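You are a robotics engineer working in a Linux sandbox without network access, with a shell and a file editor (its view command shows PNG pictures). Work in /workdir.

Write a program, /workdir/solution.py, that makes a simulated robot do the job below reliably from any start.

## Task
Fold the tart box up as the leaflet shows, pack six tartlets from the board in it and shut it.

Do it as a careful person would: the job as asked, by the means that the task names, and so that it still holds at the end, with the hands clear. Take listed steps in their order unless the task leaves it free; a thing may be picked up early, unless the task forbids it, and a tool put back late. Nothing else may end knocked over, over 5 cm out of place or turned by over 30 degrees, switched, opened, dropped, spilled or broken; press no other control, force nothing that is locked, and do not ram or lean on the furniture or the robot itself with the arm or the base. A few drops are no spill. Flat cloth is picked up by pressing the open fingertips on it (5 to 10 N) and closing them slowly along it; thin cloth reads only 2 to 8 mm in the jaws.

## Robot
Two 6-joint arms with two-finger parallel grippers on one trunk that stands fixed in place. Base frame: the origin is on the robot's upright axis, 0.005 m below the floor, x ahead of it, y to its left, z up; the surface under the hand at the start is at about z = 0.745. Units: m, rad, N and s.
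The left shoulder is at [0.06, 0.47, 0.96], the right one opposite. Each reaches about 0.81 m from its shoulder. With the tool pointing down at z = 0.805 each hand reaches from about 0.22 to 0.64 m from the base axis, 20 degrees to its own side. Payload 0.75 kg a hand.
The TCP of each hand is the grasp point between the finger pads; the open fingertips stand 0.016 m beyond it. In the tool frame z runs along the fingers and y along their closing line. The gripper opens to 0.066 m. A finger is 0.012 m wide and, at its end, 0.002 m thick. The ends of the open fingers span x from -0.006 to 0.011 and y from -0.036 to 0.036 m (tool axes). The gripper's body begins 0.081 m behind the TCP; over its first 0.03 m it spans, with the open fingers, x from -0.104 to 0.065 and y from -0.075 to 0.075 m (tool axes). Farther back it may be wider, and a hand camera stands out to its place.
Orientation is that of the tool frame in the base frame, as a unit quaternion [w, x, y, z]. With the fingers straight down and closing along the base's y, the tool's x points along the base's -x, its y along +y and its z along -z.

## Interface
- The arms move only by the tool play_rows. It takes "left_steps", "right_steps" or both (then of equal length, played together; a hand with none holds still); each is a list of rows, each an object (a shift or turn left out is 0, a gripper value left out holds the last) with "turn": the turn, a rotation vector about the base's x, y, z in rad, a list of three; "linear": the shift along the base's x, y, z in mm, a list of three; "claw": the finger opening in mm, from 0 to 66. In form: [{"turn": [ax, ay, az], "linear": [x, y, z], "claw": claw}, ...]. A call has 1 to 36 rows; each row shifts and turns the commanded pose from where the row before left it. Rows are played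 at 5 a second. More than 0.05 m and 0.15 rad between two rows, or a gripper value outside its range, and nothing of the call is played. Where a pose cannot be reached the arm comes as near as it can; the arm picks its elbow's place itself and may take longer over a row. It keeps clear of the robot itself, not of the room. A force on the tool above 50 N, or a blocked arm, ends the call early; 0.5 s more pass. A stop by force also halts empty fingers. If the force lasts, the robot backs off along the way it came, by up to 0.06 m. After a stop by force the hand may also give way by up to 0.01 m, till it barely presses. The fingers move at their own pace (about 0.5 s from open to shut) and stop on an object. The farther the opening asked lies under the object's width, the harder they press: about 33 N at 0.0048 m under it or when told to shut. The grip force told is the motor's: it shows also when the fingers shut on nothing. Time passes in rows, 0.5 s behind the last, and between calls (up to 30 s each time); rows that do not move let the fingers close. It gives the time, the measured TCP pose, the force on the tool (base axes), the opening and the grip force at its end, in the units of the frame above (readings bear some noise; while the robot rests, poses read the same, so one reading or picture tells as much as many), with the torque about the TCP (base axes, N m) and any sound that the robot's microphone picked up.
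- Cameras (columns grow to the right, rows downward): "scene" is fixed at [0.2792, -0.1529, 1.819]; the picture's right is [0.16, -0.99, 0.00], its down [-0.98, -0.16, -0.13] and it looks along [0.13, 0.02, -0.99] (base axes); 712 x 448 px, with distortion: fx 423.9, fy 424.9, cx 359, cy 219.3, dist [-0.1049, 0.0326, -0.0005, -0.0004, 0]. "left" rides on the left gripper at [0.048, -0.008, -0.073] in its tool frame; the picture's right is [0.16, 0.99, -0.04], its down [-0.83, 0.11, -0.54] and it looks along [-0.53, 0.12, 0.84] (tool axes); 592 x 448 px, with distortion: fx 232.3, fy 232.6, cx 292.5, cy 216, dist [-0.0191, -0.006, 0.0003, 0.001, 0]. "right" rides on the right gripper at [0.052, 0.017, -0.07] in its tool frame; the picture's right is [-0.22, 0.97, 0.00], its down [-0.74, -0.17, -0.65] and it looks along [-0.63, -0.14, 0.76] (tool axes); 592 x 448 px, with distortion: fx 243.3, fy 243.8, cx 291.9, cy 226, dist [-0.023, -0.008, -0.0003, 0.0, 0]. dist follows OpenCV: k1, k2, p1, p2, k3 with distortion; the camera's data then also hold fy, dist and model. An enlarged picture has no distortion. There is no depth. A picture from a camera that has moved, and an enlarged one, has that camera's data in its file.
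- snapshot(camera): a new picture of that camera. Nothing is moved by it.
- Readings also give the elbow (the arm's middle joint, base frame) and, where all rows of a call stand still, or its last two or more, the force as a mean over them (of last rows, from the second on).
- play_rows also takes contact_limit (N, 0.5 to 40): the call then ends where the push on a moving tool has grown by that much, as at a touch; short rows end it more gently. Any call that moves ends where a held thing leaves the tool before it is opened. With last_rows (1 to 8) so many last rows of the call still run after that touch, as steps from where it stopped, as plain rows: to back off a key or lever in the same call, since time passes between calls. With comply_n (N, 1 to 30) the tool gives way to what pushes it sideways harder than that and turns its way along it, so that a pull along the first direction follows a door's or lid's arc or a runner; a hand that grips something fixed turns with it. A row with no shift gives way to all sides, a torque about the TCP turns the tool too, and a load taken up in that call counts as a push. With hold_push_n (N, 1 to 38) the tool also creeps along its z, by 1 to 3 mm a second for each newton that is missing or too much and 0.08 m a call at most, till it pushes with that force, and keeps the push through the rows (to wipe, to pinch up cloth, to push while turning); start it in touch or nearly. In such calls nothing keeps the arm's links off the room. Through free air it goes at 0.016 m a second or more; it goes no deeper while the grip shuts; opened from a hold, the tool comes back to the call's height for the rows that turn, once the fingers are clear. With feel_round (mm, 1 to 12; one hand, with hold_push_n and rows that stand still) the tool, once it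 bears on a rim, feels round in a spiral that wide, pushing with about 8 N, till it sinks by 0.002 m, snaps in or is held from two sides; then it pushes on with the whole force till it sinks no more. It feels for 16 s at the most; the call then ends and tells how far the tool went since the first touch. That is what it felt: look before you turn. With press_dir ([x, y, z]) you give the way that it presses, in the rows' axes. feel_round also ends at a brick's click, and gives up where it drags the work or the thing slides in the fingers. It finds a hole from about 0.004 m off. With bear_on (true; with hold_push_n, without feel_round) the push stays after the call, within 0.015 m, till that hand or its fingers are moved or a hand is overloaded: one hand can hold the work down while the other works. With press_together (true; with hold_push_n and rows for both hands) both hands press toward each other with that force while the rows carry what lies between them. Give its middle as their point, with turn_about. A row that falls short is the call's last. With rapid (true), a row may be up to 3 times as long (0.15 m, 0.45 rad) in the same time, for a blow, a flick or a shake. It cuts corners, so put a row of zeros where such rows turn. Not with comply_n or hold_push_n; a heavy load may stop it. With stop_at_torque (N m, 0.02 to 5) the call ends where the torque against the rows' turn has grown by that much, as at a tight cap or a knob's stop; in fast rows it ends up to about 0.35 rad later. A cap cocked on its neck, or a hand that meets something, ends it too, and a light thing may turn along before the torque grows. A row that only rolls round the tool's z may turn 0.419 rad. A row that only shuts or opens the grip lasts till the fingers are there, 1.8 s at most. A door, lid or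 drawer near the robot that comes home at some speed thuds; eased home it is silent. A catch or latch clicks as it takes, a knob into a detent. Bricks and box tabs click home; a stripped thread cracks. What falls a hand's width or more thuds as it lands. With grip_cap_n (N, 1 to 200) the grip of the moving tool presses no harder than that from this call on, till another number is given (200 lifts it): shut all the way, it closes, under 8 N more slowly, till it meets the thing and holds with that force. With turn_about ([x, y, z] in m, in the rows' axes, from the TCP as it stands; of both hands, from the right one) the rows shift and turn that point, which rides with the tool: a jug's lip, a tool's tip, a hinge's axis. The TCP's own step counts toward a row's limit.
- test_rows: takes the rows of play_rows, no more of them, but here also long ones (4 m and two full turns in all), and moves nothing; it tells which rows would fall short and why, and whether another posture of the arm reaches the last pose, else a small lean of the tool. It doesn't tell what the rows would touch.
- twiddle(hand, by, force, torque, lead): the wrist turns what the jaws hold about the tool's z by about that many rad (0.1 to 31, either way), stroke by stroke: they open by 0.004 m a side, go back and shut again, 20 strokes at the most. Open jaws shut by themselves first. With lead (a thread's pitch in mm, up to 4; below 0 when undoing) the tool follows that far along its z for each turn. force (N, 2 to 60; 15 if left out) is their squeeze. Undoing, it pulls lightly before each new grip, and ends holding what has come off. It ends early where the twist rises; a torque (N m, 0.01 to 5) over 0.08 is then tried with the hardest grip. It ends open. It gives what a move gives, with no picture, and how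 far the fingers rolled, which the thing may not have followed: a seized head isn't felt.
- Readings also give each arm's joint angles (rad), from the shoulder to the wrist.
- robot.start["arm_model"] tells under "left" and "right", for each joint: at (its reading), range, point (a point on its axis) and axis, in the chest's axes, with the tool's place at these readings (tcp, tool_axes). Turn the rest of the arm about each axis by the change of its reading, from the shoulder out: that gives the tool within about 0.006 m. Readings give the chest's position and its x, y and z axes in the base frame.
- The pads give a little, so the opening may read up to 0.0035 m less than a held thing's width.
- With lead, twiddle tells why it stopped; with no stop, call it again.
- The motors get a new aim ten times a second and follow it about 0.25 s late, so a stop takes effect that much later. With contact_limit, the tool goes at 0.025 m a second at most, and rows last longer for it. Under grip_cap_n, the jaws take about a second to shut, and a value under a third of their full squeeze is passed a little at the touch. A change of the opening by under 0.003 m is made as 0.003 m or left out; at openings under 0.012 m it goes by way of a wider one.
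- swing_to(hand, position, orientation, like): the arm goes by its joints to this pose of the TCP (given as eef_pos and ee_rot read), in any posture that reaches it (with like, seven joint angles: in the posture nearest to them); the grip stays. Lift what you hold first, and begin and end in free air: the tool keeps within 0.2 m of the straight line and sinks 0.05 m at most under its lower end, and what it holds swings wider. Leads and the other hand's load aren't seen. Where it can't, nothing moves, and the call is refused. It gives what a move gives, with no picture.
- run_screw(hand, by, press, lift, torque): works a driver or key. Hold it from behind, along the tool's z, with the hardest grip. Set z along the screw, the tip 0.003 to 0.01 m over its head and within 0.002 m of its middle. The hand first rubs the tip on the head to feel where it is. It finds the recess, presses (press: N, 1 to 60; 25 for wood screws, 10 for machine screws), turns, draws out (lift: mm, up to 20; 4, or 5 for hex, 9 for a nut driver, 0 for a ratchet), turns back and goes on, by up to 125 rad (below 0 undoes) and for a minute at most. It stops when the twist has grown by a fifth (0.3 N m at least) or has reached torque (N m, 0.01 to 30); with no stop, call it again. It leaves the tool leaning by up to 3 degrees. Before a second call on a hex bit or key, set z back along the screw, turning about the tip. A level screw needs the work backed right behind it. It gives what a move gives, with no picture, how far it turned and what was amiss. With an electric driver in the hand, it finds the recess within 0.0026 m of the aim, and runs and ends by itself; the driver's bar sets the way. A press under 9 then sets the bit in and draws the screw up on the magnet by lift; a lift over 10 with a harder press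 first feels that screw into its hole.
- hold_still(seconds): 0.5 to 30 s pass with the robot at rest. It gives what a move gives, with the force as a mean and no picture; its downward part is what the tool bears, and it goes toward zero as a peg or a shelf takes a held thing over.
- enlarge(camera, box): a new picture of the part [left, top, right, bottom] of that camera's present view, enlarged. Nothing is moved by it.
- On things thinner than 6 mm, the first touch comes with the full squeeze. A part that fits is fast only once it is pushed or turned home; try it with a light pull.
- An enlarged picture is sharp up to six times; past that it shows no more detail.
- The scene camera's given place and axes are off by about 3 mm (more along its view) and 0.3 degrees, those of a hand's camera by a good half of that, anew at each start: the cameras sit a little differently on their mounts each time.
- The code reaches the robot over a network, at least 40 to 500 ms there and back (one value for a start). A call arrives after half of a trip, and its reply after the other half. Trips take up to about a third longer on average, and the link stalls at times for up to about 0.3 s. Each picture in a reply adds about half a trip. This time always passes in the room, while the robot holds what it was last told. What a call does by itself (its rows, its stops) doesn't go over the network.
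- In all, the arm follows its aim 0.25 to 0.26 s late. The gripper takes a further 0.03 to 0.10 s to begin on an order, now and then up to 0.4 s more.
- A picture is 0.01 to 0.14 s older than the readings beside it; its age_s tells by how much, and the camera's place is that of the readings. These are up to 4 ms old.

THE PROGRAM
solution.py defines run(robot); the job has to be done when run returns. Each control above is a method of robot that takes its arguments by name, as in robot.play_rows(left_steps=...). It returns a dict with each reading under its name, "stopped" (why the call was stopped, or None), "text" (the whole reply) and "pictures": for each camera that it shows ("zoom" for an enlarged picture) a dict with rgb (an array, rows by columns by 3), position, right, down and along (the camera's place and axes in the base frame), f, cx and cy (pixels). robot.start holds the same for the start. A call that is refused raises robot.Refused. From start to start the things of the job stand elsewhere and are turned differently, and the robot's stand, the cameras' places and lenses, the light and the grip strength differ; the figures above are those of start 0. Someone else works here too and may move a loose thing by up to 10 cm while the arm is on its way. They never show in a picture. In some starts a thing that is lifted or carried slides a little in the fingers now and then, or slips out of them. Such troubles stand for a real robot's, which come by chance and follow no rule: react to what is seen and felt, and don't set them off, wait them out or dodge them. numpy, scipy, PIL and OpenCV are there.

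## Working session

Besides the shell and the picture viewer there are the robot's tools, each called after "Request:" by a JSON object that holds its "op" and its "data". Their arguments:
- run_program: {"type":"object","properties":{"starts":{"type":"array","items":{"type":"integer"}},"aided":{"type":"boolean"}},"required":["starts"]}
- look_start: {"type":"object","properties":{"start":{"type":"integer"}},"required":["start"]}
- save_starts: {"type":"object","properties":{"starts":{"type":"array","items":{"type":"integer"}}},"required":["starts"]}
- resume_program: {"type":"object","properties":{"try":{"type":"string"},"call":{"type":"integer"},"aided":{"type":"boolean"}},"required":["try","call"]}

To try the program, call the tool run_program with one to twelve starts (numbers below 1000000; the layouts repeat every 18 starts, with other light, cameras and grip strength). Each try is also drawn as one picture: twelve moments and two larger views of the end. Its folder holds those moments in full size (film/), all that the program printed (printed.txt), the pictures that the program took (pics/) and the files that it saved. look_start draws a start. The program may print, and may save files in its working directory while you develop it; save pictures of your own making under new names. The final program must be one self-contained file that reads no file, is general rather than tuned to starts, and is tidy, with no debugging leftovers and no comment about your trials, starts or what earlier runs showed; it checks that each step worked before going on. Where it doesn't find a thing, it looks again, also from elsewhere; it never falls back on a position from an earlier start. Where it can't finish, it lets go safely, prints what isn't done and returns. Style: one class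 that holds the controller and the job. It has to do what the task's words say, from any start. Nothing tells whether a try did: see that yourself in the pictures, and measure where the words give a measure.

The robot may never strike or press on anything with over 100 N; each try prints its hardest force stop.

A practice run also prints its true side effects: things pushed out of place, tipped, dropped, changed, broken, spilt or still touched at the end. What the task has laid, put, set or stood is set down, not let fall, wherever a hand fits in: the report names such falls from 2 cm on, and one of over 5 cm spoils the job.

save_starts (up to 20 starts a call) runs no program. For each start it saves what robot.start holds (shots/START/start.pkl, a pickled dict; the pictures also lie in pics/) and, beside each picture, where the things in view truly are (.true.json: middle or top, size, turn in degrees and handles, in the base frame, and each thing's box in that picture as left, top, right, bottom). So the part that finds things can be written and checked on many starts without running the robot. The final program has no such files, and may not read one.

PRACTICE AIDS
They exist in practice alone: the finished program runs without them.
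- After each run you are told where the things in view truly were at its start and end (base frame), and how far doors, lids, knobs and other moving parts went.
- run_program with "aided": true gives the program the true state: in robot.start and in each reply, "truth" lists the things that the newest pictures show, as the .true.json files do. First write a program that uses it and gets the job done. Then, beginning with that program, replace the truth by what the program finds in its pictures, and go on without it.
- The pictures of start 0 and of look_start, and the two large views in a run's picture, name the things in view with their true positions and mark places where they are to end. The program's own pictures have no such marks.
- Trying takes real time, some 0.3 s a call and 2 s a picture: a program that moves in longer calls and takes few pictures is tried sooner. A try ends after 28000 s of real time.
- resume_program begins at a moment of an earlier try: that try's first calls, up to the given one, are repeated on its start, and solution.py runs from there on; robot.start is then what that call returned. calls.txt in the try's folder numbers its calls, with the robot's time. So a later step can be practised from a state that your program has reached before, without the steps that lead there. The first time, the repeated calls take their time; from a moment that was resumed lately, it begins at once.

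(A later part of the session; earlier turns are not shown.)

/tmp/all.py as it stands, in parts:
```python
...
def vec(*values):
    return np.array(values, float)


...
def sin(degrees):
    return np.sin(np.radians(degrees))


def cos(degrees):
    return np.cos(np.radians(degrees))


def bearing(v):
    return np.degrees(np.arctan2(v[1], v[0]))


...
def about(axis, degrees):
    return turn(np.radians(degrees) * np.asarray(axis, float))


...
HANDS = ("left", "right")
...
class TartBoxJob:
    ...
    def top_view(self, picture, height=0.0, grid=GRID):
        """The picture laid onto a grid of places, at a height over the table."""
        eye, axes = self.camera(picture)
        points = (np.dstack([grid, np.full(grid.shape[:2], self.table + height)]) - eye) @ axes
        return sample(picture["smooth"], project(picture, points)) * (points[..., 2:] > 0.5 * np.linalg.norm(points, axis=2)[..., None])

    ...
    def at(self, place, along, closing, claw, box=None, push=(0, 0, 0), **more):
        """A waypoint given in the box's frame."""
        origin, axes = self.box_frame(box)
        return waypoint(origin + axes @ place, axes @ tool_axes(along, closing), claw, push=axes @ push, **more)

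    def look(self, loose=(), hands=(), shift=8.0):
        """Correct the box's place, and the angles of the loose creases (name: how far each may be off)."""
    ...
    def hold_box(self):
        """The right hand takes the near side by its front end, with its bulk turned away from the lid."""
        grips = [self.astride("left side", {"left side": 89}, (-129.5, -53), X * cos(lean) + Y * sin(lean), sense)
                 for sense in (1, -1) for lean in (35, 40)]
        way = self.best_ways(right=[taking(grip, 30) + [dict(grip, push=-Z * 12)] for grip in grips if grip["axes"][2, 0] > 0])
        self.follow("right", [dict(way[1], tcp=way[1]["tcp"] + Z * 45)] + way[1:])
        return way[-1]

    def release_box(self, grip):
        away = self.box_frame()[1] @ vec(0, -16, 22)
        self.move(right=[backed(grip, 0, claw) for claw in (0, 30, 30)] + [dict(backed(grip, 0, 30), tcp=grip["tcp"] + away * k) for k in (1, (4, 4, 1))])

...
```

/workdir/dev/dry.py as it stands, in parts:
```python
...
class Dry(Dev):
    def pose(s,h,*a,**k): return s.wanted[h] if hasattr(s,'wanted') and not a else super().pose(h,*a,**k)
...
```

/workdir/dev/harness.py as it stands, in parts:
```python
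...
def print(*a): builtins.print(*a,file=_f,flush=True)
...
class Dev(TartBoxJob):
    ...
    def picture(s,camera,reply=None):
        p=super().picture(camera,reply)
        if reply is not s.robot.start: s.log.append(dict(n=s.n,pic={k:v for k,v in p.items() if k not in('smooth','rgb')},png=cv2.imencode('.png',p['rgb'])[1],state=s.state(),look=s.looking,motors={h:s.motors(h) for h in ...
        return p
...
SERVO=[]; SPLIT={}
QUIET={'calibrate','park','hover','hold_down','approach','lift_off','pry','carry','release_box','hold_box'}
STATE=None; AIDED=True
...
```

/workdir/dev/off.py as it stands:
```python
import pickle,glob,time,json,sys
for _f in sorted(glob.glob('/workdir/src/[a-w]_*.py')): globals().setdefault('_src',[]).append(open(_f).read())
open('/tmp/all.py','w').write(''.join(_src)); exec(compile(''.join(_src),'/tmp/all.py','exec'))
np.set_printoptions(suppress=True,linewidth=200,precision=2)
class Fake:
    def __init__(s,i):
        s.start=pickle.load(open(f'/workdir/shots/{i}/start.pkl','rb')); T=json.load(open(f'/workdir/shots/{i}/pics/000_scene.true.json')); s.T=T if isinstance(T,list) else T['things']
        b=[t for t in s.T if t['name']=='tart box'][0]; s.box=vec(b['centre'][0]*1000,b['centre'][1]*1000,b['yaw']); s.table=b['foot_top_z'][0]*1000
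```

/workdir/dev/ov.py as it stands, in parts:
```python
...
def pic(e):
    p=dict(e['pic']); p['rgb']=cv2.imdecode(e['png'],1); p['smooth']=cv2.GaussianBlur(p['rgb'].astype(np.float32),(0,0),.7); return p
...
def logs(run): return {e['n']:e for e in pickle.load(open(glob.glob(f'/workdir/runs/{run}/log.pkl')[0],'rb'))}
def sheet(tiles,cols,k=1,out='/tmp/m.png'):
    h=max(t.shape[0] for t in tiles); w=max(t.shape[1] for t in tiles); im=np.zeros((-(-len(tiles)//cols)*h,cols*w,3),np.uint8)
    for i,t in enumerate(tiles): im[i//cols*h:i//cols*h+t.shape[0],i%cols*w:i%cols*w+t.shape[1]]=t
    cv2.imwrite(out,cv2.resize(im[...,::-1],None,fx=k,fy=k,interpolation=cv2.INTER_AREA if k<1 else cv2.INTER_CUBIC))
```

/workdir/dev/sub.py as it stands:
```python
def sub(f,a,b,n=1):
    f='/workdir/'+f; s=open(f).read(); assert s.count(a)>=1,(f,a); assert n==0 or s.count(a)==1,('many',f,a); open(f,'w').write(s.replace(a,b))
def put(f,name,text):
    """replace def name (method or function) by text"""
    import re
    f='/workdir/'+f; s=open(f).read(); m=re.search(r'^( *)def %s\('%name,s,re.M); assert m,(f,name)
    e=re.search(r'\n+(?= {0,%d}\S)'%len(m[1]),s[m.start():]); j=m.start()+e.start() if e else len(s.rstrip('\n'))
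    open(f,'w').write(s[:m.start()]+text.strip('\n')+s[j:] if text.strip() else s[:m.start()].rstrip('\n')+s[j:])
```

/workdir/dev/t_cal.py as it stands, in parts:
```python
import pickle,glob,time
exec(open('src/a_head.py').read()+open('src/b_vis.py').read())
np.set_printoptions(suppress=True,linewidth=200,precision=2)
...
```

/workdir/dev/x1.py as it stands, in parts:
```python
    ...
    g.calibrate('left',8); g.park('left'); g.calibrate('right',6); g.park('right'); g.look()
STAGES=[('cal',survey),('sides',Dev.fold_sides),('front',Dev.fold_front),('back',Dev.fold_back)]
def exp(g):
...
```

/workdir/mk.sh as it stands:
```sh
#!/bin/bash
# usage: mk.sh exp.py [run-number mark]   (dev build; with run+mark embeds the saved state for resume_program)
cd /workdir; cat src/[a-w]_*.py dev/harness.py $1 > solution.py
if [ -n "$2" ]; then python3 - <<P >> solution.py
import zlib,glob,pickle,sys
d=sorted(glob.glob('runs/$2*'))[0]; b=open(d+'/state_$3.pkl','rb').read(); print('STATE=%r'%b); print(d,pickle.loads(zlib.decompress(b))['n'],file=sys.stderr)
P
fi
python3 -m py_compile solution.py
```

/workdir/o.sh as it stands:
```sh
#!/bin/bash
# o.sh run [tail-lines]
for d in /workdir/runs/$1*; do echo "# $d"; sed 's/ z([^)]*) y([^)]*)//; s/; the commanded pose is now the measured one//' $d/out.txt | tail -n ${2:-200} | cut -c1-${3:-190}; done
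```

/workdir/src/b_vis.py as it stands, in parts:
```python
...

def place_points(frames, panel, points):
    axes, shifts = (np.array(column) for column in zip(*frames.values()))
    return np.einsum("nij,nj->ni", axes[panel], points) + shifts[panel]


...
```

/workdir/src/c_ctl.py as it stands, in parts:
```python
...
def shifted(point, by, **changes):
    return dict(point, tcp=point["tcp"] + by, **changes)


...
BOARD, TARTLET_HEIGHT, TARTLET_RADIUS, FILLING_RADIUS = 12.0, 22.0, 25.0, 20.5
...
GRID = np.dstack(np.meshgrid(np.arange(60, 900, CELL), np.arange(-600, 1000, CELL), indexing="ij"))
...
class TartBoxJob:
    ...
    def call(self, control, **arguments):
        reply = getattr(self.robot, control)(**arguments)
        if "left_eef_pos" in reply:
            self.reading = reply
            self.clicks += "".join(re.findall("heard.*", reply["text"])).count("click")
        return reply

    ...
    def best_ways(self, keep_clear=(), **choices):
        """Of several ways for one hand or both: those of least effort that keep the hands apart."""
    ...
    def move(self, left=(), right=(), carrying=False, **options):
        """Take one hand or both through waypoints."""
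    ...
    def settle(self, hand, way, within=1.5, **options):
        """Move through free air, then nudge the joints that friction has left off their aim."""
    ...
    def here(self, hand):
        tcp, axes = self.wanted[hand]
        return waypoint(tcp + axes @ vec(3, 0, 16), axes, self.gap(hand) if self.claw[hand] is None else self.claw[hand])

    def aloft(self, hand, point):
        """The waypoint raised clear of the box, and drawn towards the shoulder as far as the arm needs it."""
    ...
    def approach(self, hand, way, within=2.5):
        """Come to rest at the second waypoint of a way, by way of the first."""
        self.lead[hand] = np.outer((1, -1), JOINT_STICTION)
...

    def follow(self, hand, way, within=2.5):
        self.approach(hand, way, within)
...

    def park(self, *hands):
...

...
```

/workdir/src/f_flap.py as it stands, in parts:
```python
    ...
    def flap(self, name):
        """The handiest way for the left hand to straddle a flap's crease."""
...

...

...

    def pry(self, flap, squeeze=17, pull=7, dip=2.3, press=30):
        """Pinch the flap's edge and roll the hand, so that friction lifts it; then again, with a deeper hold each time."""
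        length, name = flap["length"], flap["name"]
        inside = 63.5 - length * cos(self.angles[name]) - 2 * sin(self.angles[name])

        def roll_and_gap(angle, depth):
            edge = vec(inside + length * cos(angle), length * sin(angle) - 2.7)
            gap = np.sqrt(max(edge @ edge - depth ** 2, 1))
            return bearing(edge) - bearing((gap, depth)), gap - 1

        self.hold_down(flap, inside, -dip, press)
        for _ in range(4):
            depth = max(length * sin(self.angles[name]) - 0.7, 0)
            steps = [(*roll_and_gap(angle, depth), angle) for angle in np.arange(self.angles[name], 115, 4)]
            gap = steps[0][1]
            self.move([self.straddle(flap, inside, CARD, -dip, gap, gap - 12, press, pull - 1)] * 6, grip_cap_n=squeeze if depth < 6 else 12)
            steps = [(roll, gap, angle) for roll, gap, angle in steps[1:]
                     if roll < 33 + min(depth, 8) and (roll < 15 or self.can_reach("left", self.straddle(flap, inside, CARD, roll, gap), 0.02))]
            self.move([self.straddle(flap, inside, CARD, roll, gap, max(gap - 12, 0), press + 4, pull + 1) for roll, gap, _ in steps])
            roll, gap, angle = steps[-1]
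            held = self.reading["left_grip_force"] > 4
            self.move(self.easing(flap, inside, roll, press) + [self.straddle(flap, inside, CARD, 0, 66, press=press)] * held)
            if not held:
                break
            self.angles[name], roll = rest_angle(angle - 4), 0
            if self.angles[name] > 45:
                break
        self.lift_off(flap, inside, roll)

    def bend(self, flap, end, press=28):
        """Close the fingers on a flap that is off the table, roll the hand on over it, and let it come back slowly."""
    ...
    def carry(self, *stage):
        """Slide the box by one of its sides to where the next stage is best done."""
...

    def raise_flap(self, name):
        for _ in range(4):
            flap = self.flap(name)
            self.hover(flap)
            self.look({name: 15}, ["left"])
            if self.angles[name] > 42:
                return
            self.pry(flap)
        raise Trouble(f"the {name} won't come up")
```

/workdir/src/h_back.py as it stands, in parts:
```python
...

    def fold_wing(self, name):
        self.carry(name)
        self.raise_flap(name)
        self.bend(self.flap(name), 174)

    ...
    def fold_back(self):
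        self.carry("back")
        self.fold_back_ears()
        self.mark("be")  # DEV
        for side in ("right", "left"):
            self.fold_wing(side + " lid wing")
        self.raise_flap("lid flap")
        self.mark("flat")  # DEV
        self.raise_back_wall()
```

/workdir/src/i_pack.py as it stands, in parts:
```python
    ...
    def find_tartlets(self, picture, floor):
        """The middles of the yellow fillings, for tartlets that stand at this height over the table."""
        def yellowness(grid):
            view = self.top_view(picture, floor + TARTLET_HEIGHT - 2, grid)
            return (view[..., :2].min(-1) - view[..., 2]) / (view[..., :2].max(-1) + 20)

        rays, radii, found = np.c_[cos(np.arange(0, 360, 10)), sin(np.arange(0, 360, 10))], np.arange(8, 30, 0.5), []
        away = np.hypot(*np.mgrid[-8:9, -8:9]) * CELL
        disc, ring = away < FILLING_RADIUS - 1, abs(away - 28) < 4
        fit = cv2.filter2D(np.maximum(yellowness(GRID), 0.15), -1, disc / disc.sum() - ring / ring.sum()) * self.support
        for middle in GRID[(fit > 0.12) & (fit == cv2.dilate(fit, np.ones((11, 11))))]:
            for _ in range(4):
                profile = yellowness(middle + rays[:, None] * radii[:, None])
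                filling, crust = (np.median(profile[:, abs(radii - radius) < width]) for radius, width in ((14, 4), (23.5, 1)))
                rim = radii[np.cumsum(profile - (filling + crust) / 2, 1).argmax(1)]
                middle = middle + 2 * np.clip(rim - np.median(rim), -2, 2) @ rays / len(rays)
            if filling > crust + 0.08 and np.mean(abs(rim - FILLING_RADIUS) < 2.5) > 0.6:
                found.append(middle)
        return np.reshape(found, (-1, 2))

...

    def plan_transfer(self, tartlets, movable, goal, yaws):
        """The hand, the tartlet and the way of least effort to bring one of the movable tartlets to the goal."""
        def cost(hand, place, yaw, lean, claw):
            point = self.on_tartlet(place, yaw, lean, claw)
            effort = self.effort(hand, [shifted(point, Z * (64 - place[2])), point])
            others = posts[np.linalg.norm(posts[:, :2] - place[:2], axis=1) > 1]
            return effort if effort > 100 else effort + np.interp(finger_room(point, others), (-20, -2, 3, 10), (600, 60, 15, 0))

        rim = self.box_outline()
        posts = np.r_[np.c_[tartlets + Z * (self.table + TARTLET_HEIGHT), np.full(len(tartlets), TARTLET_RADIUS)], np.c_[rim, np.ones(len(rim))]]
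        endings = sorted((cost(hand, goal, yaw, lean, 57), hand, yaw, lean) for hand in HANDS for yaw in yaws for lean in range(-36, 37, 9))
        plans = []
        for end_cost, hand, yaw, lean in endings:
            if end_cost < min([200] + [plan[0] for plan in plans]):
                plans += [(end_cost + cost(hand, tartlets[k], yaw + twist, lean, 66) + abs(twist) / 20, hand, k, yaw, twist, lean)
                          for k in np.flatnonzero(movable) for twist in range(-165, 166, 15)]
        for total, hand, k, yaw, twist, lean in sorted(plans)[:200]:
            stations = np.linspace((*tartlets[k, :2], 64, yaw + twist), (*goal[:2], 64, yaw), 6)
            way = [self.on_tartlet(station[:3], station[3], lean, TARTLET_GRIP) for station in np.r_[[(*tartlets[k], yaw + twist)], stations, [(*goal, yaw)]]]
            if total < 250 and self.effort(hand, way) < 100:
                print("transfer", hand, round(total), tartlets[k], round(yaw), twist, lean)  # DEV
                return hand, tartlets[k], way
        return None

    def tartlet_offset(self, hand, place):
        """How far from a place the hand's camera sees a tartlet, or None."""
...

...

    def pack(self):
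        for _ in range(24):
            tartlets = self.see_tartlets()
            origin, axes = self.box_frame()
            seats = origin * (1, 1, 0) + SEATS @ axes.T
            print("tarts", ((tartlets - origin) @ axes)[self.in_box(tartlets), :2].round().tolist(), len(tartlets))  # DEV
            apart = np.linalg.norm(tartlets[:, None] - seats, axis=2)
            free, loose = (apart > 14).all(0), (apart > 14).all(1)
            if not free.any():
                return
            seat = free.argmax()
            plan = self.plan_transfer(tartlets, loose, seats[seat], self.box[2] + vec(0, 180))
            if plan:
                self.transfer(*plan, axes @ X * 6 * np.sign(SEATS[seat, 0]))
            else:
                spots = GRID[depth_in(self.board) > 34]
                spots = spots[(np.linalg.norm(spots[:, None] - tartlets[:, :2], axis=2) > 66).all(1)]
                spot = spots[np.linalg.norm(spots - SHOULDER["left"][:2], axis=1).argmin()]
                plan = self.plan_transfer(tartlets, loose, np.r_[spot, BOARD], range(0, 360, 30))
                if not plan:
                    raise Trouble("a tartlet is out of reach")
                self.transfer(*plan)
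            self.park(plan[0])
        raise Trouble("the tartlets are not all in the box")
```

```bash
cd /workdir; cat src/g_front.py; cat dev/dry.py; ./o.sh 065 25 170
```

```text
    # ---- The sides and the front

    def fold_sides(self):
        names = sorted(SIDE_WALLS, key=lambda name: self.flap(name)["effort"])
        self.raise_flap(names[0])
        self.carry("side", "front")
        self.crease(names[0])
        self.carry("side")
        self.raise_flap(names[1])
        self.carry("side")
        self.crease(names[1])

    def leaning(self, hand, lean, aside=0.0):
        """The way the fingers point, in the box's frame, when a hand leans back towards its shoulder."""
        origin, axes = self.box_frame()
        return unit((origin - SHOULDER[hand]) * (1, 1, 0)) @ axes @ about(Z, -aside) * sin(lean) - Z * cos(lean)

    def ear_ways(self, name, far=158):
        """Ways for the left hand to twist an ear in by its free end. Its side leans out, so that the ear clears the base."""
        wall, out, _, corners = PANELS[name]

        def on_ear(angle, sense):
            up = PANELS[wall][1]
            return self.astride(name, {wall: 82, name: angle}, (up * 127.5 + out * (abs(corners[1][1]) - 17))[:2], -up, sense)

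        angles = np.r_[np.linspace(self.angles[name], far, 12), far, np.linspace(far, rest_angle(far), 8)]
        return [pinching([on_ear(angle, sense) for angle in angles], 40) for sense in (1, -1)]

    def fold_front_ear(self, sign):
        """The right hand presses the blank down while the left folds the ear."""
        def pressing(x, lean, closing):
            return [self.at(vec(x, -170, height), self.leaning("right", lean), closing, 0, push=-Z * press, speed=5)
                    for height, press in ((70, 0), (12, 0), (CARD, 0), (CARD, 8), (CARD, 15))]

        name = SIDES[sign] + " front ear"
        way, hold = self.best_ways(left=self.ear_ways(name), right=[
            pressing(-sign * x, lean, about(Z, yaw)[0]) for x in (0, 35, 70) for lean in (20, 30, 40, 48) for yaw in range(0, 360, 45)])
        self.follow("right", hold, within=4)
        self.follow("left", way)
        self.angles[name] = 82
        self.park(*HANDS)
        self.look({name: 10})

    def over_front_wall(self, steps, sense, lean):
        """One fingertip `inside` the front wall's crease at a height, the other one outside."""
        return [dict(self.at(vec(55, inside - 86.5, height), -Z * cos(lean) + X * sin(lean), Y * sense, claw, finger=sense,
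                             gap=max(claw, inside), push=-Z * press, speed=5), hold=(sense, lean)) for inside, height, claw, press in steps]

    def tipped(self, grip, edge, degrees):
        """Where a hand that grips the box must go to tip it over one of its bottom edges."""
        origin, axes = self.box_frame()
        pivot, tilt = origin + axes @ edge, about(axes @ unit(np.cross(Z, edge)), degrees)
        return dict(grip, tcp=pivot + tilt @ (grip["tcp"] - pivot), axes=tilt @ grip["axes"], push=np.zeros(3), speed=5)

    def roll_front_wall(self):
        """The left hand tips the box; the right gets a finger under the front wall, stands it up and rolls it over.

        Returns the way by which that finger eases off and presses again.
        """
        def sweep(leans, aside):
            steps = [(-135, 70, 0, 0), (-120, 9, 0, 0), (-88, 11, 0, 0)]
            steps += [(-84 * cos(a), 84 * sin(a), 2 * sin(a), 2 * cos(a)) for a in range(18, 91, 12)]
            steps += [(11, 81, 4, -2), (20, 74, 3, -4), (25, 64, 2, -6), (27, 55, 1, -8), (27, 50, 1, -8)]
            steps += [(24, 62, 0, 0), (28, 68, 0, 0), (23, 68, 0, 0), (27, 60, 2, -4), (29, 50, 3, -7)]
            return [self.at(vec(-68, s - 86.5, z), self.leaning("right", np.interp(s, (-88, 0), leans), aside), Y, 28, finger=-1,
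                            push=vec(0, ahead, up), speed=8) for s, z, ahead, up in steps]

        def grip(flap):
            upright = self.on_wall(flap, 89, 28, speed=5)
            return taking(self.on_wall(flap, self.angles["left side"], 28), 36) + [upright, self.tipped(upright, X * 100, 9)]

        later = self.over_front_wall([(37, 50, 54, 0)], -1, -8)
        hold, way = self.best_ways(left=[grip(flap) for flap in self.flaps("left side") if flap["crease"][1] > 20 and not flap["skew"]],
                                   right=[sweep((first, last), aside) for first in (35, 40) for last in (35, 40, 45, 50, 55, 60)
                                          for aside in (-20, -10, 0, 12, 20)], keep_clear=later)
        upright = hold[-2]
        self.follow("left", hold)
        self.follow("right", way[:3])
        self.move([dict(upright, push=-Z * press) for press in (0, 10, 20)])
        self.move(right=way[3:-5])
        self.move(leaving(upright))
        self.angles.update({"front wall": 90, "wall top": 90, "inner wall": 5, "left side": 90, "right side": 90,
                            "left front ear": 90, "right front ear": 90})
        return way[-5:]

    def seat_far_ear(self, easing):
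        """With the far side held upright and the right finger easing off, the far ear slips in under the front wall's top."""
        way = self.best_ways(left=[taking(self.on_wall(flap, 88, 28), 36) + [self.on_wall(flap, 92, 28, push=-Z * 20)]
                                   for flap in self.flaps("right side")])
        self.follow("left", way)
        self.move(right=easing)
        self.move(leaving(way[-1]))

    def take_over_front_wall(self, easing):
        """The left hand sets a finger on the inner wall, which gives when nothing props it; then the right hand leaves."""
        take = [(37, 110, 54, 0), (37, 58, 54, 0), (37, 49, 54, 4), (37, 40, 54, 4)]
        for _ in range(4):
            self.seat_far_ear(easing)
            way = self.best_ways(left=[self.over_front_wall(take, sense, lean) for sense in (1, -1) for lean in (-8, 0, 8)])
            self.follow("left", way, within=2)
            if self.pose("left")[0][2] < way[-1]["tcp"][2] + 5.5:
                lifted = dict(easing[-1], tcp=easing[-1]["tcp"] + Z * 25, push=Z * 2)
                self.move(right=[lifted, backed(lifted, 70, 28)])
                self.park("right")
                return way[0]["hold"]
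            self.move(way[1::-1])
        raise Trouble("the inner wall won't turn down")

    def tuck_inner_wall(self, hold):
        """One finger backs the front wall while the other turns the inner wall down to its slots."""
        down = [(36, 34, 48, 4), (34, 28, 40, 3), (30, 25, 32, 2), (26, 23, 27, 2), (23, 18, 23.5, 2), (22, 12, 23.5, 3), (22, 10, 23.5, 4)]
        squeeze = [(20, 10, 0, 2), (14, 12, 0, 1)] + [(10, 14, 0, 0)] * 5
        self.look()
        self.move(self.over_front_wall(down, *hold))
        for _ in range(5):
            self.move(self.over_front_wall(squeeze, *hold))
            if self.gap("left") < 10.5:
                break
        self.move(self.over_front_wall([(10, 13, 0, press) for press in (8, 16, 24, 24, 24, 24, 10)], *hold))
        self.move(leaving(self.here("left")))
        self.angles["inner wall"] = 90
        self.park("left")
        self.look({"front wall": 10})

    def press_tabs_home(self):
        def pressing(sense, lean, presses):
            return [self.at(vec(0, -80, height), self.leaning("left", lean), X * sense, 60, push=-Z * press, speed=5) for height, press in presses]

        way = self.best_ways(left=[pressing(sense, lean, [(100, 0), (57, 0), (51, 4)]) for sense in (1, -1) for lean in (0, 10)])
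        self.follow("left", way, within=1.5)
        for press in (10, 16, 22, 29, 36):
            self.move([dict(way[-1], push=-Z * press)] * 4)
            if self.clicks >= 2:
                break
        self.move(way[::-1])
        self.park("left")
        self.look()

    def fold_front(self):
        for sign in SIDES:
            self.carry("front")
            self.fold_front_ear(sign)
        self.mark("ears")  # DEV
        easing = self.roll_front_wall()
        self.look()
        self.tuck_inner_wall(self.take_over_front_wall(easing))
        if self.clicks < 2:
            self.press_tabs_home()
# dry run of solution.py on parked pictures of runs: python3 dev/dry.py 067_start3 ...   (reach / room only)
import os,pickle,sys,time; os.chdir('/tmp'); G={}; exec(compile(open('/workdir/solution.py').read(),'/workdir/solution.py','exec'),G); globals().update({k:v for k,v in G.items() if k!='print'})
G['print']=lambda *a:print(*a) if a[0] in('goal','plan') else None
class Dry(Dev):
    def pose(s,h,*a,**k): return s.wanted[h] if hasattr(s,'wanted') and not a else super().pose(h,*a,**k)
    def motors(s,h):
        q=s.joints(h,*s.wanted[h]) if hasattr(s,'wanted') else None
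        return super().motors(h) if q is None else q
    def gap(s,h): return s.claw[h] or 50
    def play(s,c,o):
        for h in c[-1]: s.claw[h]=c[-1][h][2]
        s.rows+=len(c)+5; return [],None
    def move(s,left=(),right=(),**k):
        fr=sys._getframe(1)
        while fr.f_code.co_name in('settle','travel','follow','approach','park'): fr=fr.f_back
        tag='%s:%d'%(fr.f_code.co_name,fr.f_lineno)
        W=[list(w) or [s.here(h)] for h,w in zip(HANDS,(left,right))]
        r=room_between(*map(hand_balls,W)); bad=['%s%d/%d'%(h[0],i,len(w)) for h,w in zip(HANDS,(left,right)) for i,p in enumerate(w) if not s.can_reach(h,p,0)]
        if r<10 or bad: print('  ',tag,'room %.0f'%r,*bad[:6])
        TartBoxJob.move(s,left,right,**k)
    def call(s,*a,**k): return s.reading
    sync=mark=look=wake=lambda s,*a,**k:None
def make(run):
    class R: start=pickle.load(open('/workdir/shots/%d/start.pkl'%(int(run.split('start')[1])%18),'rb'))
    R.start['left_grip_force']=10
    L=pickle.load(open('/workdir/runs/%s/log.pkl'%run,'rb')); g=Dry(R); g.rows=0; st=[e for e in L if e['look']][0]['state']
    for k in('box','table','errors'): setattr(g,k,st[k])
    p=dict(L[0]['pic']); p['rgb']=cv2.imdecode(L[0]['png'],1); p['smooth']=cv2.GaussianBlur(p['rgb'].astype(np.float32),(0,0),.7)
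    g.park(*HANDS); g.map_table(p); return g
if __name__=='__main__':
  for run in sys.argv[1:]:
    print(run); g=make(run); t=time.time()
    try:
        for n,f in STAGES[1:]: f(g)
        print('dry ok, cpu %.0f s, sim %.0f s'%(time.time()-t,g.rows/5))
    except Trouble as e: print('TROUBLE',e,['%s:%d'%(f.name,f.lineno) for f in traceback.extract_tb(e.__traceback__)])
# /workdir/runs/065_start12
246 shut_lid: L(-4.5 338.3 27.7)(-4.5 320.0 46.1) F(-4 -2 3) g24.0/0 box=(0 0 0) bw=24
247 shut_lid: L(1.3 340.3 31.3)(1.4 321.9 49.7) F(0 0 -4) g24.0/0 
248 shut_lid: L(1.9 89.1 33.8)(2.2 42.6 80.2) F(-3 4 4) g63.7/0 box=(-0 -1 0) lbe=91 bw=91 rbe=91 l=55
249 shut_lid: R(-97.9 -140.7 59.8) F(4 8 -3) g29.8/0 box=(-1 -4 0) lbe=90 bw=90 rbe=90 l=54
250 shut_lid: L(1.3 88.5 34.8)(1.0 32.5 69.2) F(-0 1 -1) g63.7/0 box=(-1 -5 0) lf=54 l=68
== mark ajar 250 t=635
251 shut_lid: R(-9.8 -96.8 90.6) F(-5 -12 2) g0.0/26 lf=59 l=69
252 shut_lid: R(-10.8 -96.7 90.5) F(4 5 -3) g0.0/26 
253 shut_lid: R(-11.4 -94.7 93.4) F(2 6 -3) g0.0/26 lf=58
255 shut_lid: R(-11.4 -85.2 79.6) F(-6 -14 1) g0.0/26 box=(-1 -2 0) bw=89 lf=79 l=74
256 shut_lid: R(-8.0 -77.6 74.8) F(-6 -18 2) g0.0/26 box=(-1 1 -1) lbe=89 bw=86 rbe=89 lf=86 l=80
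257 shut_lid: R(-13.8 -69.8 68.4) F(-4 -13 1) g0.0/26 box=(-2 0 -2) lf=111 l=77
258 shut_lid: R(-14.8 -69.9 56.6) F(1 0 2) g0.0/26 box=(-2 -1 -2) lf=110 l=76
259 shut_lid: L(2.6 89.6 37.1)(2.7 33.4 66.5) F(-1 5 4) g61.4/1 bw=88 lf=111 l=75
260 shut_lid: L(2.7 92.2 36.9)(2.5 33.7 61.4) F(-1 3 4) g61.4/1 bw=86 lf=113 l=82
261 shut_lid: L(2.4 91.1 39.6)(2.8 33.2 59.3) F(-7 8 20) g59.2/3 lf=112 l=83
262 shut_lid: R(-8.6 -105.2 73.0) F(6 11 -2) g0.0/26 box=(-2 -2 -2) bw=87 lf=89 l=90
263 shut_lid: L(0.1 90.8 33.5)(0.5 31.7 48.1) F(-0 2 8) g58.9/1 lbe=90 bw=88 rbe=90 lf=86 l=93
264 shut_lid: L(0.5 99.0 43.3)(1.0 40.2 57.9) F(4 -4 -3) g58.6/0 l=94
265 shut_lid: L(0.9 105.6 92.1)(1.2 46.7 106.3) F(1 -1 -2) g58.6/0 

== mark shut 267 t=666
== mark end 267 t=666
```

```bash
cd /workdir && cat > src/j_shut.py <<'E'

    # ---- Shutting

    def behind_lid(self, back_off, height, above, force, sense, aside):
        """The lower finger behind the back wall, the upper one on the lid when that is `above` degrees from shut."""
        span = vec(3 + 55 * cos(above) - 2 * sin(above), 48.6 + 55 * sin(above) + 2 * cos(above) - 35)
        lean, gap = bearing(span), np.interp(back_off, (80, 150), (min(np.hypot(*span) - 2, 66), 24))
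        return dict(self.at(vec(0, 92 + back_off, height), (-Y * sin(lean) - Z * cos(lean)) * cos(aside) + X * sin(aside),
                            (Y * cos(lean) - Z * sin(lean)) * sense, gap, finger=sense, speed=10,
                            push=-vec(0, sin(above), cos(above)) * force), hold=(sense, aside))

    def shut_lid(self):
        def tuck(y, z, push, lean, aside, sense):
            return self.at(vec(-10, y, z), about(Z, aside) @ vec(0, sin(lean), -cos(lean)), X * sense, 0, speed=6, push=Y * push)

        def lower(*steps):
            self.move([self.behind_lid(0, 35, above, force, *hold) for above, force in steps])

        grip = self.hold_box()
        self.look()
        places = (290, 60), (250, 30), (150, 50), (130, 54), (110, 58), (90, 62), (70, 60), (42, 57), (20, 49), (0, 35)
        way = self.best_ways(left=[[self.behind_lid(*place, 35, 0, sense, aside) for place in places] for sense in (1, -1) for aside in (0, 15)])
        hold = way[0]["hold"]
        self.follow("left", way, within=3)
        lower((35, 4))
        self.release_box(grip)
        lower((27, 4), (19, 4))
        self.angles.update({"back wall": 90, "lid": 68})
        self.look({"lid": 6, "lid flap": 8})
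        steps = [(-150, 110, 0), (-100, 97, 0), (-86, 80, 2), (-77, 75, 4), (-74, 70, 4), (-75, 56, 4), (-105, 70, 0)]
        push = self.best_ways(right=[[tuck(*step, lean, aside, sense) for step in steps]
                                     for lean in (28, 35, 42) for aside in (0, -15, -30) for sense in (1, -1)])
        self.follow("right", push[:-1], within=3)
        lower((14, 6), (9, 9), (4, 10))
        self.move(right=push[-1:])
        lower((0, 10), (0, 0))
        self.move([self.behind_lid(*place, 0, 0, *hold) for place in ((8, 42), (15, 90))])
        self.angles.update({"back wall": 90, "lid": 90, "lid flap": 90})
        self.park(*HANDS)
        self.look({"lid": 5})
E
cat > dev/x2.py <<'E'
def exp(g):
    SPLIT.update(shut_lid=1,lower=1)
    g.shut_lid(); g.call('hold_still',seconds=10); g.look()
E
./mk.sh dev/x2.py 093_start1 packed
```

```text
runs/093_start1 423
```

Request:
{"op": "resume_program", "data": {"try": "093_start1", "call": 423, "aided": true}}

```text
start 1: the program ran to its end; ended at 1031 s after 36 calls; force stops 0; side effects: none; picture: runs/094_start1/film.png
truly, at the start (base frame, m): tart box middle [0.391, 0.235, 0.742], turned 10.0 degrees; tartlet middle [0.488, -0.198, 0.763], turned -54.0 degrees; tart box inside top [0.391, 0.237, 0.743], turned 10.0 degrees; tartlet middle [0.394, -0.262, 0.763], turned 91.0 degrees; tartlet middle [0.463, -0.292, 0.763], turned -55.0 degrees; tartlet middle [0.383, -0.202, 0.763], turned 24.0 degrees; tartlet middle [0.312, -0.253, 0.763], turned -78.0 degrees; tartlet middle [0.317, -0.185, 0.763], turned 72.0 degrees; tart box inner wall middle [0.419, 0.074, 0.742], turned to 0.0 degrees (shut 90.0, open 0.0); tart box wall top middle [0.415, 0.1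, 0.742], turned to -0.0 degrees (shut 90.0, open 0.0); tart box left front ear middle [0.292, 0.104, 0.742], turned to -0.0 degrees (shut 90.0, open 0.0); tart box front wall middle [0.41, 0.126, 0.742], turned to -0.0 degrees (shut 90.0, open 0.0); tart box left side middle [0.273, 0.215, 0.742], turned to 0.0 degrees (shut 90.0, open 0.0); tart box right front ear middle [0.529, 0.145, 0.742], turned to -0.0 degrees (shut 90.0, open 0.0); board middle [0.388, -0.228, 0.746], turned 83.0 degrees; tart box right side middle [0.51, 0.256, 0.742], turned to 0.0 degrees (shut 90.0, open 0.0)
truly, at the end (base frame, m): tart box middle [0.386, -0.045, 0.742], turned 1.0 degrees; tart box inside top [0.386, -0.043, 0.743], turned 1.0 degrees; board middle [0.388, -0.231, 0.746], turned 84.0 degrees
truly, parts that move: tart box inner wall turns from 90 (shut) to 0 (open) degrees: 0 at the start, 0 to 95 on the way, 93.2 at the end; tart box wall top turns from 90 (shut) to 0 (open) degrees: -0 at the start, -0 to 86 on the way, 86 at the end; tart box left front ear turns from 90 (shut) to 0 (open) degrees: -0 at the start, -0 to 89.6 on the way, 89.6 at the end; tart box front wall turns from 90 (shut) to 0 (open) degrees: -0 at the start, -0 to 89.4 on the way, 89.4 at the end; tart box left side turns from 90 (shut) to 0 (open) degrees: 0 at the start, 0 to 89.1 on the way, 88.9 at the end; tart box right front ear turns from 90 (shut) to 0 (open) degrees: -0 at the start, -0 to -0 on the way, -0 at the end; tart box right side turns from 90 (shut) to 0 (open) degrees: 0 at the start, 0 to 89.2 on the way, 89.2 at the end; tart box right back ear turns from 90 (shut) to 0 (open) degrees: 91.3 at the start, 91.2 to 100.8 on the way, 93.2 at the end
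```

```bash
cd /workdir && ./o.sh 094 | cut -c1-170
```

```text
# /workdir/runs/094_start1
427 look (-2 -3 -0)  299/56 box=(1 2 -0) iw=94 wt=85
429 shut_lid: L(2.6 242.8 50.1)(2.5 224.0 68.8) F(-0 2 -3) g24.5/0 rF(-3 -3 22) box=(2 2 -0) iw=93 wt=86 l=0 bw=38
430 shut_lid: L(3.6 222.7 54.7)(3.7 196.2 81.0) F(-2 1 -3) g35.3/0 rF(-3 -3 21) lf=70 l=1 bw=45
431 shut_lid: L(2.6 203.7 58.8)(2.4 168.4 93.2) F(-0 3 -4) g47.3/0 rF(-1 -2 21) lf=74 l=2 bw=53
432 shut_lid: L(3.8 182.1 64.9)(3.5 139.2 107.2) F(-5 4 1) g58.3/0 rF(-3 -3 21) l=4 bw=63
433 shut_lid: L(3.1 163.4 59.6)(3.2 116.1 105.8) F(-4 5 2) g64.2/0 rF(-3 -3 21) bw=73
434 shut_lid: L(4.1 135.3 56.5)(4.0 88.0 102.8) F(-5 5 2) g64.2/0 rF(-3 -3 21) l=5 bw=88
435 shut_lid: L(8.5 117.6 49.7)(8.9 70.6 96.1) F(-4 7 2) g64.0/0 rF(-2 -1 21) l=20 bw=91 rbe=92
436 shut_lid: L(10.4 98.2 38.2)(10.6 51.3 84.7) F(-6 11 8) g64.0/0 rF(-2 -3 20) box=(3 1 -1) l=45 lbe=96 rbe=96
437 lower: L(10.2 97.1 37.9)(10.9 50.4 84.5) F(-4 12 10) g64.0/0 rF(-2 -3 19) lbe=100 rbe=100
439 lower: L(4.1 91.6 35.3)(4.5 39.4 76.4) F(-4 6 5) g64.4/1 box=(0 -7 2) l=56 lbe=101
440 lower: L(4.5 91.3 35.4)(4.5 36.8 68.4) F(-3 3 4) g61.7/1 lf=77 l=66 lbe=100
441 look (-1 -8 2) l~66 lf~74 286/51 box=0
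444 shut_lid: lF(-1 4 4) R(-11.4 -83.4 80.2) F(-5 -5 2) g0.0/24 lf=87 l=68 lbe=94 rbe=94
445 shut_lid: lF(-4 5 5) R(-11.1 -72.5 75.3) F(-4 -5 2) g0.0/24 lf=110 bw=90 rbe=92
446 shut_lid: lF(-3 6 4) R(-10.5 -71.1 69.9) F(-4 -5 3) g0.0/24 lf=112
447 shut_lid: lF(-3 5 3) R(-11.5 -69.5 57.3) F(0 -0 2) g0.0/23 l=70
448 lower: L(6.9 94.4 35.3)(7.3 37.8 64.5) F(-3 8 8) g61.7/0 rF(1 0 -0) box=(2 -5 -1) lf=122 l=72 bw=91
449 lower: L(7.0 93.0 38.0)(7.6 37.2 61.9) F(-5 10 15) g58.7/0 rF(0 -3 -1) l=75
450 lower: L(7.5 93.7 40.9)(8.1 36.6 60.2) F(-6 13 19) g58.3/0 rF(0 -4 -2) box=(2 -6 -1) lf=120 l=77
451 shut_lid: lF(-0 2 8) R(-10.5 -104.5 70.0) F(5 3 -3) g0.0/23 box=(1 -6 -1) lf=88 l=92 bw=90
452 lower: L(6.6 94.6 33.9)(7.1 35.7 49.4) F(-3 7 11) g58.9/0 rbe=93
453 lower: L(6.5 94.1 34.4)(7.1 35.6 49.7) F(-2 7 3) g58.5/0 
454 shut_lid: L(2.3 99.0 40.9)(1.9 40.4 56.5) F(4 -9 -3) g58.7/0 
455 shut_lid: L(0.7 105.4 87.7)(0.3 46.7 103.1) F(-0 -0 -4) g58.7/0 
457 look (-0 -6 -1) l~93 207/135 box=(2 1 -0)
459 look (-0 -0 -0)  191/137 
== mark end 459 t=1031
```

```bash
cd /workdir && ls runs/094_start1/film; cat > /tmp/a.py <<'E'
exec(open('dev/ov.py').read())
L=logs('094*'); print(list(L))
sheet([pic(L[n])['rgb'] for n in (427,441,459)],3,.7)
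E
python3 /tmp/a.py
```

```text
00_756s.png
01_797s.png
02_797s.png
03_845s.png
04_890s.png
05_890s.png
06_937s.png
07_937s.png
08_965s.png
09_1020s.png
10_1020s.png
11_1031s.png
[424, 427, 441, 457, 459]
```

View /tmp/m.png

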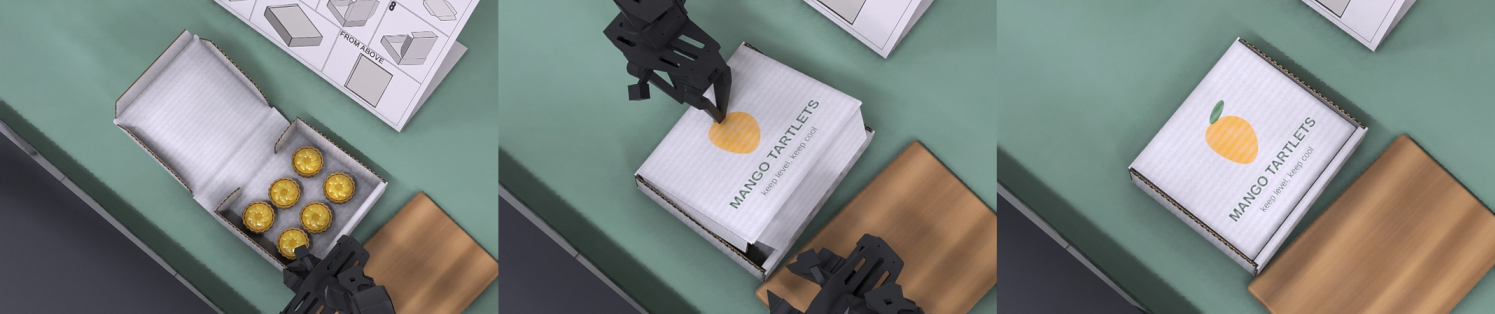

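```bash
cd /workdir
cat > src/j_shut.py <<'E'

    # ---- Shutting

    def shut_lid(self):
        def behind(back_off, height, above, force, sense, aside):
            """The lower finger behind the back wall, the upper one on the lid when that is `above` degrees from shut."""
            span = vec(3 + 55 * cos(above) - 2 * sin(above), 48.6 + 55 * sin(above) + 2 * cos(above) - 35)
            lean, gap = bearing(span), np.interp(back_off, (80, 150), (min(np.hypot(*span) - 2, 66), 24))
            return self.at(vec(0, 93 + back_off, height), (-Y * sin(lean) - Z * cos(lean)) * cos(aside) + X * sin(aside),
                           (Y * cos(lean) - Z * sin(lean)) * sense, gap, finger=sense, speed=10, push=-vec(0, sin(above), cos(above)) * force)

        def tuck(y, z, push, lean, aside, sense):
            return self.at(vec(-10, y, z), about(Z, aside) @ vec(0, sin(lean), -cos(lean)), X * sense, 0, speed=8, push=Y * push)

        grip = self.hold_box()
        self.look()
        steps = [(*place, 35, 0) for place in ((290, 60), (250, 30), (150, 50), (130, 54), (110, 58), (90, 62), (70, 60), (42, 57), (20, 49))]
        steps += [(0, 35, *step) for step in ((35, 4), (27, 4), (19, 4), (15, 5), (11, 7), (7, 9), (4, 10), (0, 10), (0, 0))]
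        steps += [(8, 42, 0, 0), (15, 90, 0, 0)]
        way = self.best_ways(left=[[behind(*step, sense, aside) for step in steps] for sense in (1, -1) for aside in (0, 15)])
        self.follow("left", way[:10], within=3)
        self.release_box(grip)
        self.move(way[10:12])
        self.angles.update({"back wall": 90, "lid": 68})
        self.look({"lid": 6, "lid flap": 8})
        steps = [(-150, 110, 0), (-100, 97, 0), (-86, 82, 2), (-78, 78, 4), (-78, 71, 4), (-79, 64, 4), (-79, 58, 4), (-105, 70, 0)]
        push = self.best_ways(right=[[tuck(*step, lean, aside, sense) for step in steps]
                                     for lean in (28, 35, 42) for aside in (0, -15, -30) for sense in (1, -1)])
        self.follow("right", push[:4], within=3)
        self.move(way[12:16], push[4:7])
        self.move(right=push[7:])
        self.move(way[16:])
        self.angles.update({"lid": 90, "lid flap": 90})
        self.park(*HANDS)
        self.look({"lid": 5})
E
python3 - <<'E'
exec(open('dev/sub.py').read())
put('src/i_pack.py','transfer','''
    def holds_tartlet(self, hand):
        tcp, axes = self.pose(hand)
        middle, ring = tcp + axes @ vec(3, 0, 7.5), np.c_[cos(np.arange(0, 360, 20)), sin(np.arange(0, 360, 20))]
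        view = self.top_view(self.picture(hand), middle[2] - self.table, middle[:2] + np.multiply.outer((4, 8, 12), ring))
        print("holds", np.mean(yellowness(view) > 0.3))  # DEV
        return np.mean(yellowness(view) > 0.3) > 0.6

    def bring(self, hand, way):
        """Move with a tartlet. So light a grip is at times felt as lost, so the camera decides whether it is."""
        for _ in range(6):
            try:
                self.settle(hand, way, 2.5, carrying=True)
                return True
            except Trouble:
                if not self.holds_tartlet(hand):
                    return False
                way = way[np.argmin([np.linalg.norm(point["tcp"] - self.pose(hand)[0]) for point in way]):]
        self.settle(hand, way, 2.5)
        return True

    def transfer(self, hand, tartlet, way, aside=np.zeros(3)):
        """Carry a tartlet along a way, low and lightly held. It comes down `aside` of its goal and is then slid there."""
        self.approach(hand, [dict(way[1], claw=66)] * 2)
        offset = self.tartlet_offset(hand, tartlet)
        if offset is None:
            return
        grasp, down = shifted(way[0], offset), way[-1]
        self.settle(hand, [shifted(grasp, Z * 20, claw=66)], 2.5)
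        self.settle(hand, [dict(grasp, claw=66)], 2.5)
        self.move(**{hand: [grasp] * 8}, grip_cap_n=2)
        if all(self.bring(hand, part) for part in ([shifted(grasp, Z * 12, speed=5), shifted(way[1], offset), *way[2:-2], shifted(way[-2], aside)],
                                                   [shifted(down, aside + Z * 28)], [shifted(down, aside + Z * 5), shifted(down, Z * 4, speed=4)])):
            self.move(**{hand: [dict(down, speed=2)]})
        released = dict(self.here(hand), claw=57)
        self.move(**{hand: [released] * 5})
        self.move(**{hand: [shifted(released, Z * 14, speed=4), self.aloft(hand, released)]})
''')
sub('src/i_pack.py','''        def yellowness(grid):
            view = self.top_view(picture, floor + TARTLET_HEIGHT - 2, grid)
            return (view[..., :2].min(-1) - view[..., 2]) / (view[..., :2].max(-1) + 20)
''','''        def yellow(grid):
            return yellowness(self.top_view(picture, floor + TARTLET_HEIGHT - 2, grid))
''')
sub('src/i_pack.py','yellowness(GRID)','yellow(GRID)')
sub('src/i_pack.py','yellowness(middle','yellow(middle')
sub('src/b_vis.py','def place_points','''def yellowness(colours):
    return (colours[..., :2].min(-1) - colours[..., 2]) / (colours[..., :2].max(-1) + 20)


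def place_points''')
sub('src/i_pack.py','''    def pack(self):
''','''    def pack(self):
        self.carry("packed")
''')
sub('src/f_flap.py','def pry(self, flap, squeeze','def pry(self, flap, enough, squeeze')
sub('src/f_flap.py','if self.angles[name] > 45:','if self.angles[name] > enough + 3:')
sub('src/f_flap.py','def raise_flap(self, name):','def raise_flap(self, name, enough=42):')
sub('src/f_flap.py','if self.angles[name] > 42:','if self.angles[name] > enough:')
sub('src/f_flap.py','self.pry(flap)','self.pry(flap, enough)')
put('src/h_back.py','fold_wing','''
    def fold_flap(self, name, end, enough):
        self.raise_flap(name, 28)
        for _ in range(3):
            self.bend(self.flap(name), end)
            self.park("left")
            self.look({name: 10})
            if self.angles[name] > enough:
                return
''')
sub('src/h_back.py','''            self.fold_wing(side + " lid wing")
        self.raise_flap("lid flap")''','''            self.carry(side + " lid wing")
            self.fold_flap(side + " lid wing", 174, 87)
        self.fold_flap("lid flap", 108, 45)''')
sub('dev/x1.py',"('back',Dev.fold_back)]","('back',Dev.fold_back),('packed',Dev.pack),('shut',Dev.shut_lid)]")
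sub('dev/harness.py',"'hold_box'}","'hold_box','transfer','bring','hover','bend','crease','fold_front_ear'}")
sub('dev/dry.py',"for n,f in STAGES[1:]: f(g)","for n,f in STAGES[1:]: f(g) if n!='packed' else g.carry('packed')")
E
./mk.sh dev/x1.py; time python3 dev/dry.py 066_start4 067_start{3,5,8,9,11,17} 068_start{0,12,13,16} 091_start{2,10}
```

```text
066_start4
goal ('side', 'front') [392. 272.   5.] [20.]
plan 318 -8
   fold_front_ear:1014 room 510 r6/7
   fold_front_ear:1014 room 541 r0/3 r1/3 r2/3
goal ('back',) [408.  200.    7.5] [20.]
plan 156 118
   fold_back_ears:1157 room 77 l4/5
goal ('packed',) [376.  152.    2.5] [20.]
dry ok, cpu 13 s, sim 650 s
067_start3
goal ('side', 'front') [400. 232.   0.] [200.8]
plan 64 -6
plan 65 4
plan 64 8
   take_over_front_wall:1076 room 8
goal ('back',) [400. 204.   0.] [243.2]
goal ('packed',) [380. -56.   0.] [20.]
dry ok, cpu 12 s, sim 665 s
067_start5
goal ('side', 'front') [384. 216.   0.] [20.]
plan 35 -13
plan 20018 35
   fold_front_ear:1015 room 64 l6/8 l7/8
TROUBLE the left arm can't reach there ['<module>:34', 'fold_front:1118', 'fold_front_ear:1015', 'follow:590', 'approach:587', 'settle:549', 'move:20', 'move:524', 'path:506']
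067_start8
goal ('side', 'front') [404. 236.   0.] [69.5]
plan 64 -6
plan 65 4
plan 64 8
   take_over_front_wall:1076 room 8
goal ('back',) [404. 204.   0.] [107.9]
goal ('packed',) [384.   24.    2.5] [20.]
dry ok, cpu 13 s, sim 657 s
067_start9
goal ('side', 'front') [388. 280.  20.] [21.6]
plan 350 -22
   fold_front_ear:1014 room 504 r5/6
   fold_front_ear:1014 room 543 r0/3 r1/3 r2/3
   fold_front_ear:1015 room 4
   fold_front_ear:1015 room -2
   fold_front_ear:1017 room -5
goal ('back',) [424. 184.  20.] [17.6]
goal ('right lid wing',) [340. 168.   0.] [20.]
goal ('left lid wing',) [352.  380.   -7.5] [20.]
goal ('back',) [416. 192.  10.] [20.]
goal ('packed',) [380.  160.    2.5] [20.]
dry ok, cpu 15 s, sim 698 s
067_start11
goal ('side', 'front') [380. 312.   5.] [4.]
plan 220 722
   carry:962 room 722 l16/23 l17/23 l18/23 l19/23 l20/23 l21/23
plan 306 658
   crease:944 room 681 l4/5
   crease:944 room 658 l0/51 l1/51 l2/51 l3/51 l4/51 l5/51
goal ('side',) [384. 300.  10.] [11.2]
   hold_down:868 room 619 l3/4
goal ('front',) [380.  320.    7.5] [16.]
plan 372 -29
   fold_front_ear:1014 room 463 r5/6
   fold_front_ear:1014 room 504 r0/3 r1/3 r2/3
plan 407 49
   fold_front_ear:1015 room 85 l4/8 l7/8
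   fold_front_ear:1015 room 57 l0/31 l1/31 l2/31 l3/31 l4/31 l5/31
plan 20012 13
   roll_front_wall:1056 room 16 r6/12 r10/12 r11/12
TROUBLE the right arm can't reach there ['<module>:34', 'fold_front:1120', 'roll_front_wall:1056', 'move:20', 'move:524', 'path:506']
067_start17
goal ('side', 'front') [400. 236.   0.] [28.8]
plan 56 -13
plan 65 3
plan 64 8
   take_over_front_wall:1076 room 8
goal ('back',) [396. 208.   0.] [87.9]
goal ('packed',) [348.  96.  15.] [20.8]
dry ok, cpu 12 s, sim 656 s
068_start0
goal ('side', 'front') [404.  236.   -2.5] [124.8]
plan 65 -4
plan 63 0
   roll_front_wall:1056 room 9
   roll_front_wall:1057 room 9
goal ('back',) [404. 204.   0.] [157.6]
goal ('packed',) [388. -60.   0.] [56.]
dry ok, cpu 12 s, sim 663 s
068_start12
goal ('side', 'front') [404. 236.   0.] [102.4]
plan 247 -6
   fold_front_ear:1014 room 544 r6/7
   fold_front_ear:1014 room 572 r0/3 r1/3 r2/3
plan 65 4
plan 64 8
   take_over_front_wall:1076 room 8
goal ('back',) [404. 204.   0.] [164.]
goal ('packed',) [376.  32.   5.] [20.]
dry ok, cpu 12 s, sim 655 s
068_start13
goal ('side', 'front') [400.  236.    2.5] [54.4]
plan 56 -16
plan 65 9
goal ('back',) [400. 204.   0.] [96.]
goal ('packed',) [380.  100.    2.5] [20.]
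dry ok, cpu 12 s, sim 652 s
068_start16
goal ('side', 'front') [388. 252.   5.] [21.6]
plan 317 -8
   fold_front_ear:1014 room 522 r6/7
   fold_front_ear:1014 room 551 r0/3 r1/3 r2/3
goal ('back',) [388. 212.   0.] [72.]
goal ('packed',) [348.  132.   12.5] [20.]
dry ok, cpu 13 s, sim 650 s
091_start2
goal ('side', 'front') [396. 232.   0.] [180.]
plan 64 -5
plan 65 3
plan 64 8
   take_over_front_wall:1076 room 8
goal ('back',) [396. 208.   0.] [219.2]
goal ('packed',) [380. -60.   0.] [28.]
dry ok, cpu 12 s, sim 661 s
091_start10
goal ('side', 'front') [396. 232.   0.] [88.]
plan 56 -13
plan 65 3
plan 64 8
   take_over_front_wall:1076 room 8
goal ('back',) [396. 208.   0.] [100.]
goal ('packed',) [368.  48.   5.] [20.]
dry ok, cpu 12 s, sim 655 s
real	2m29.796s
user	2m29.134s
sys	0m0.600s
```

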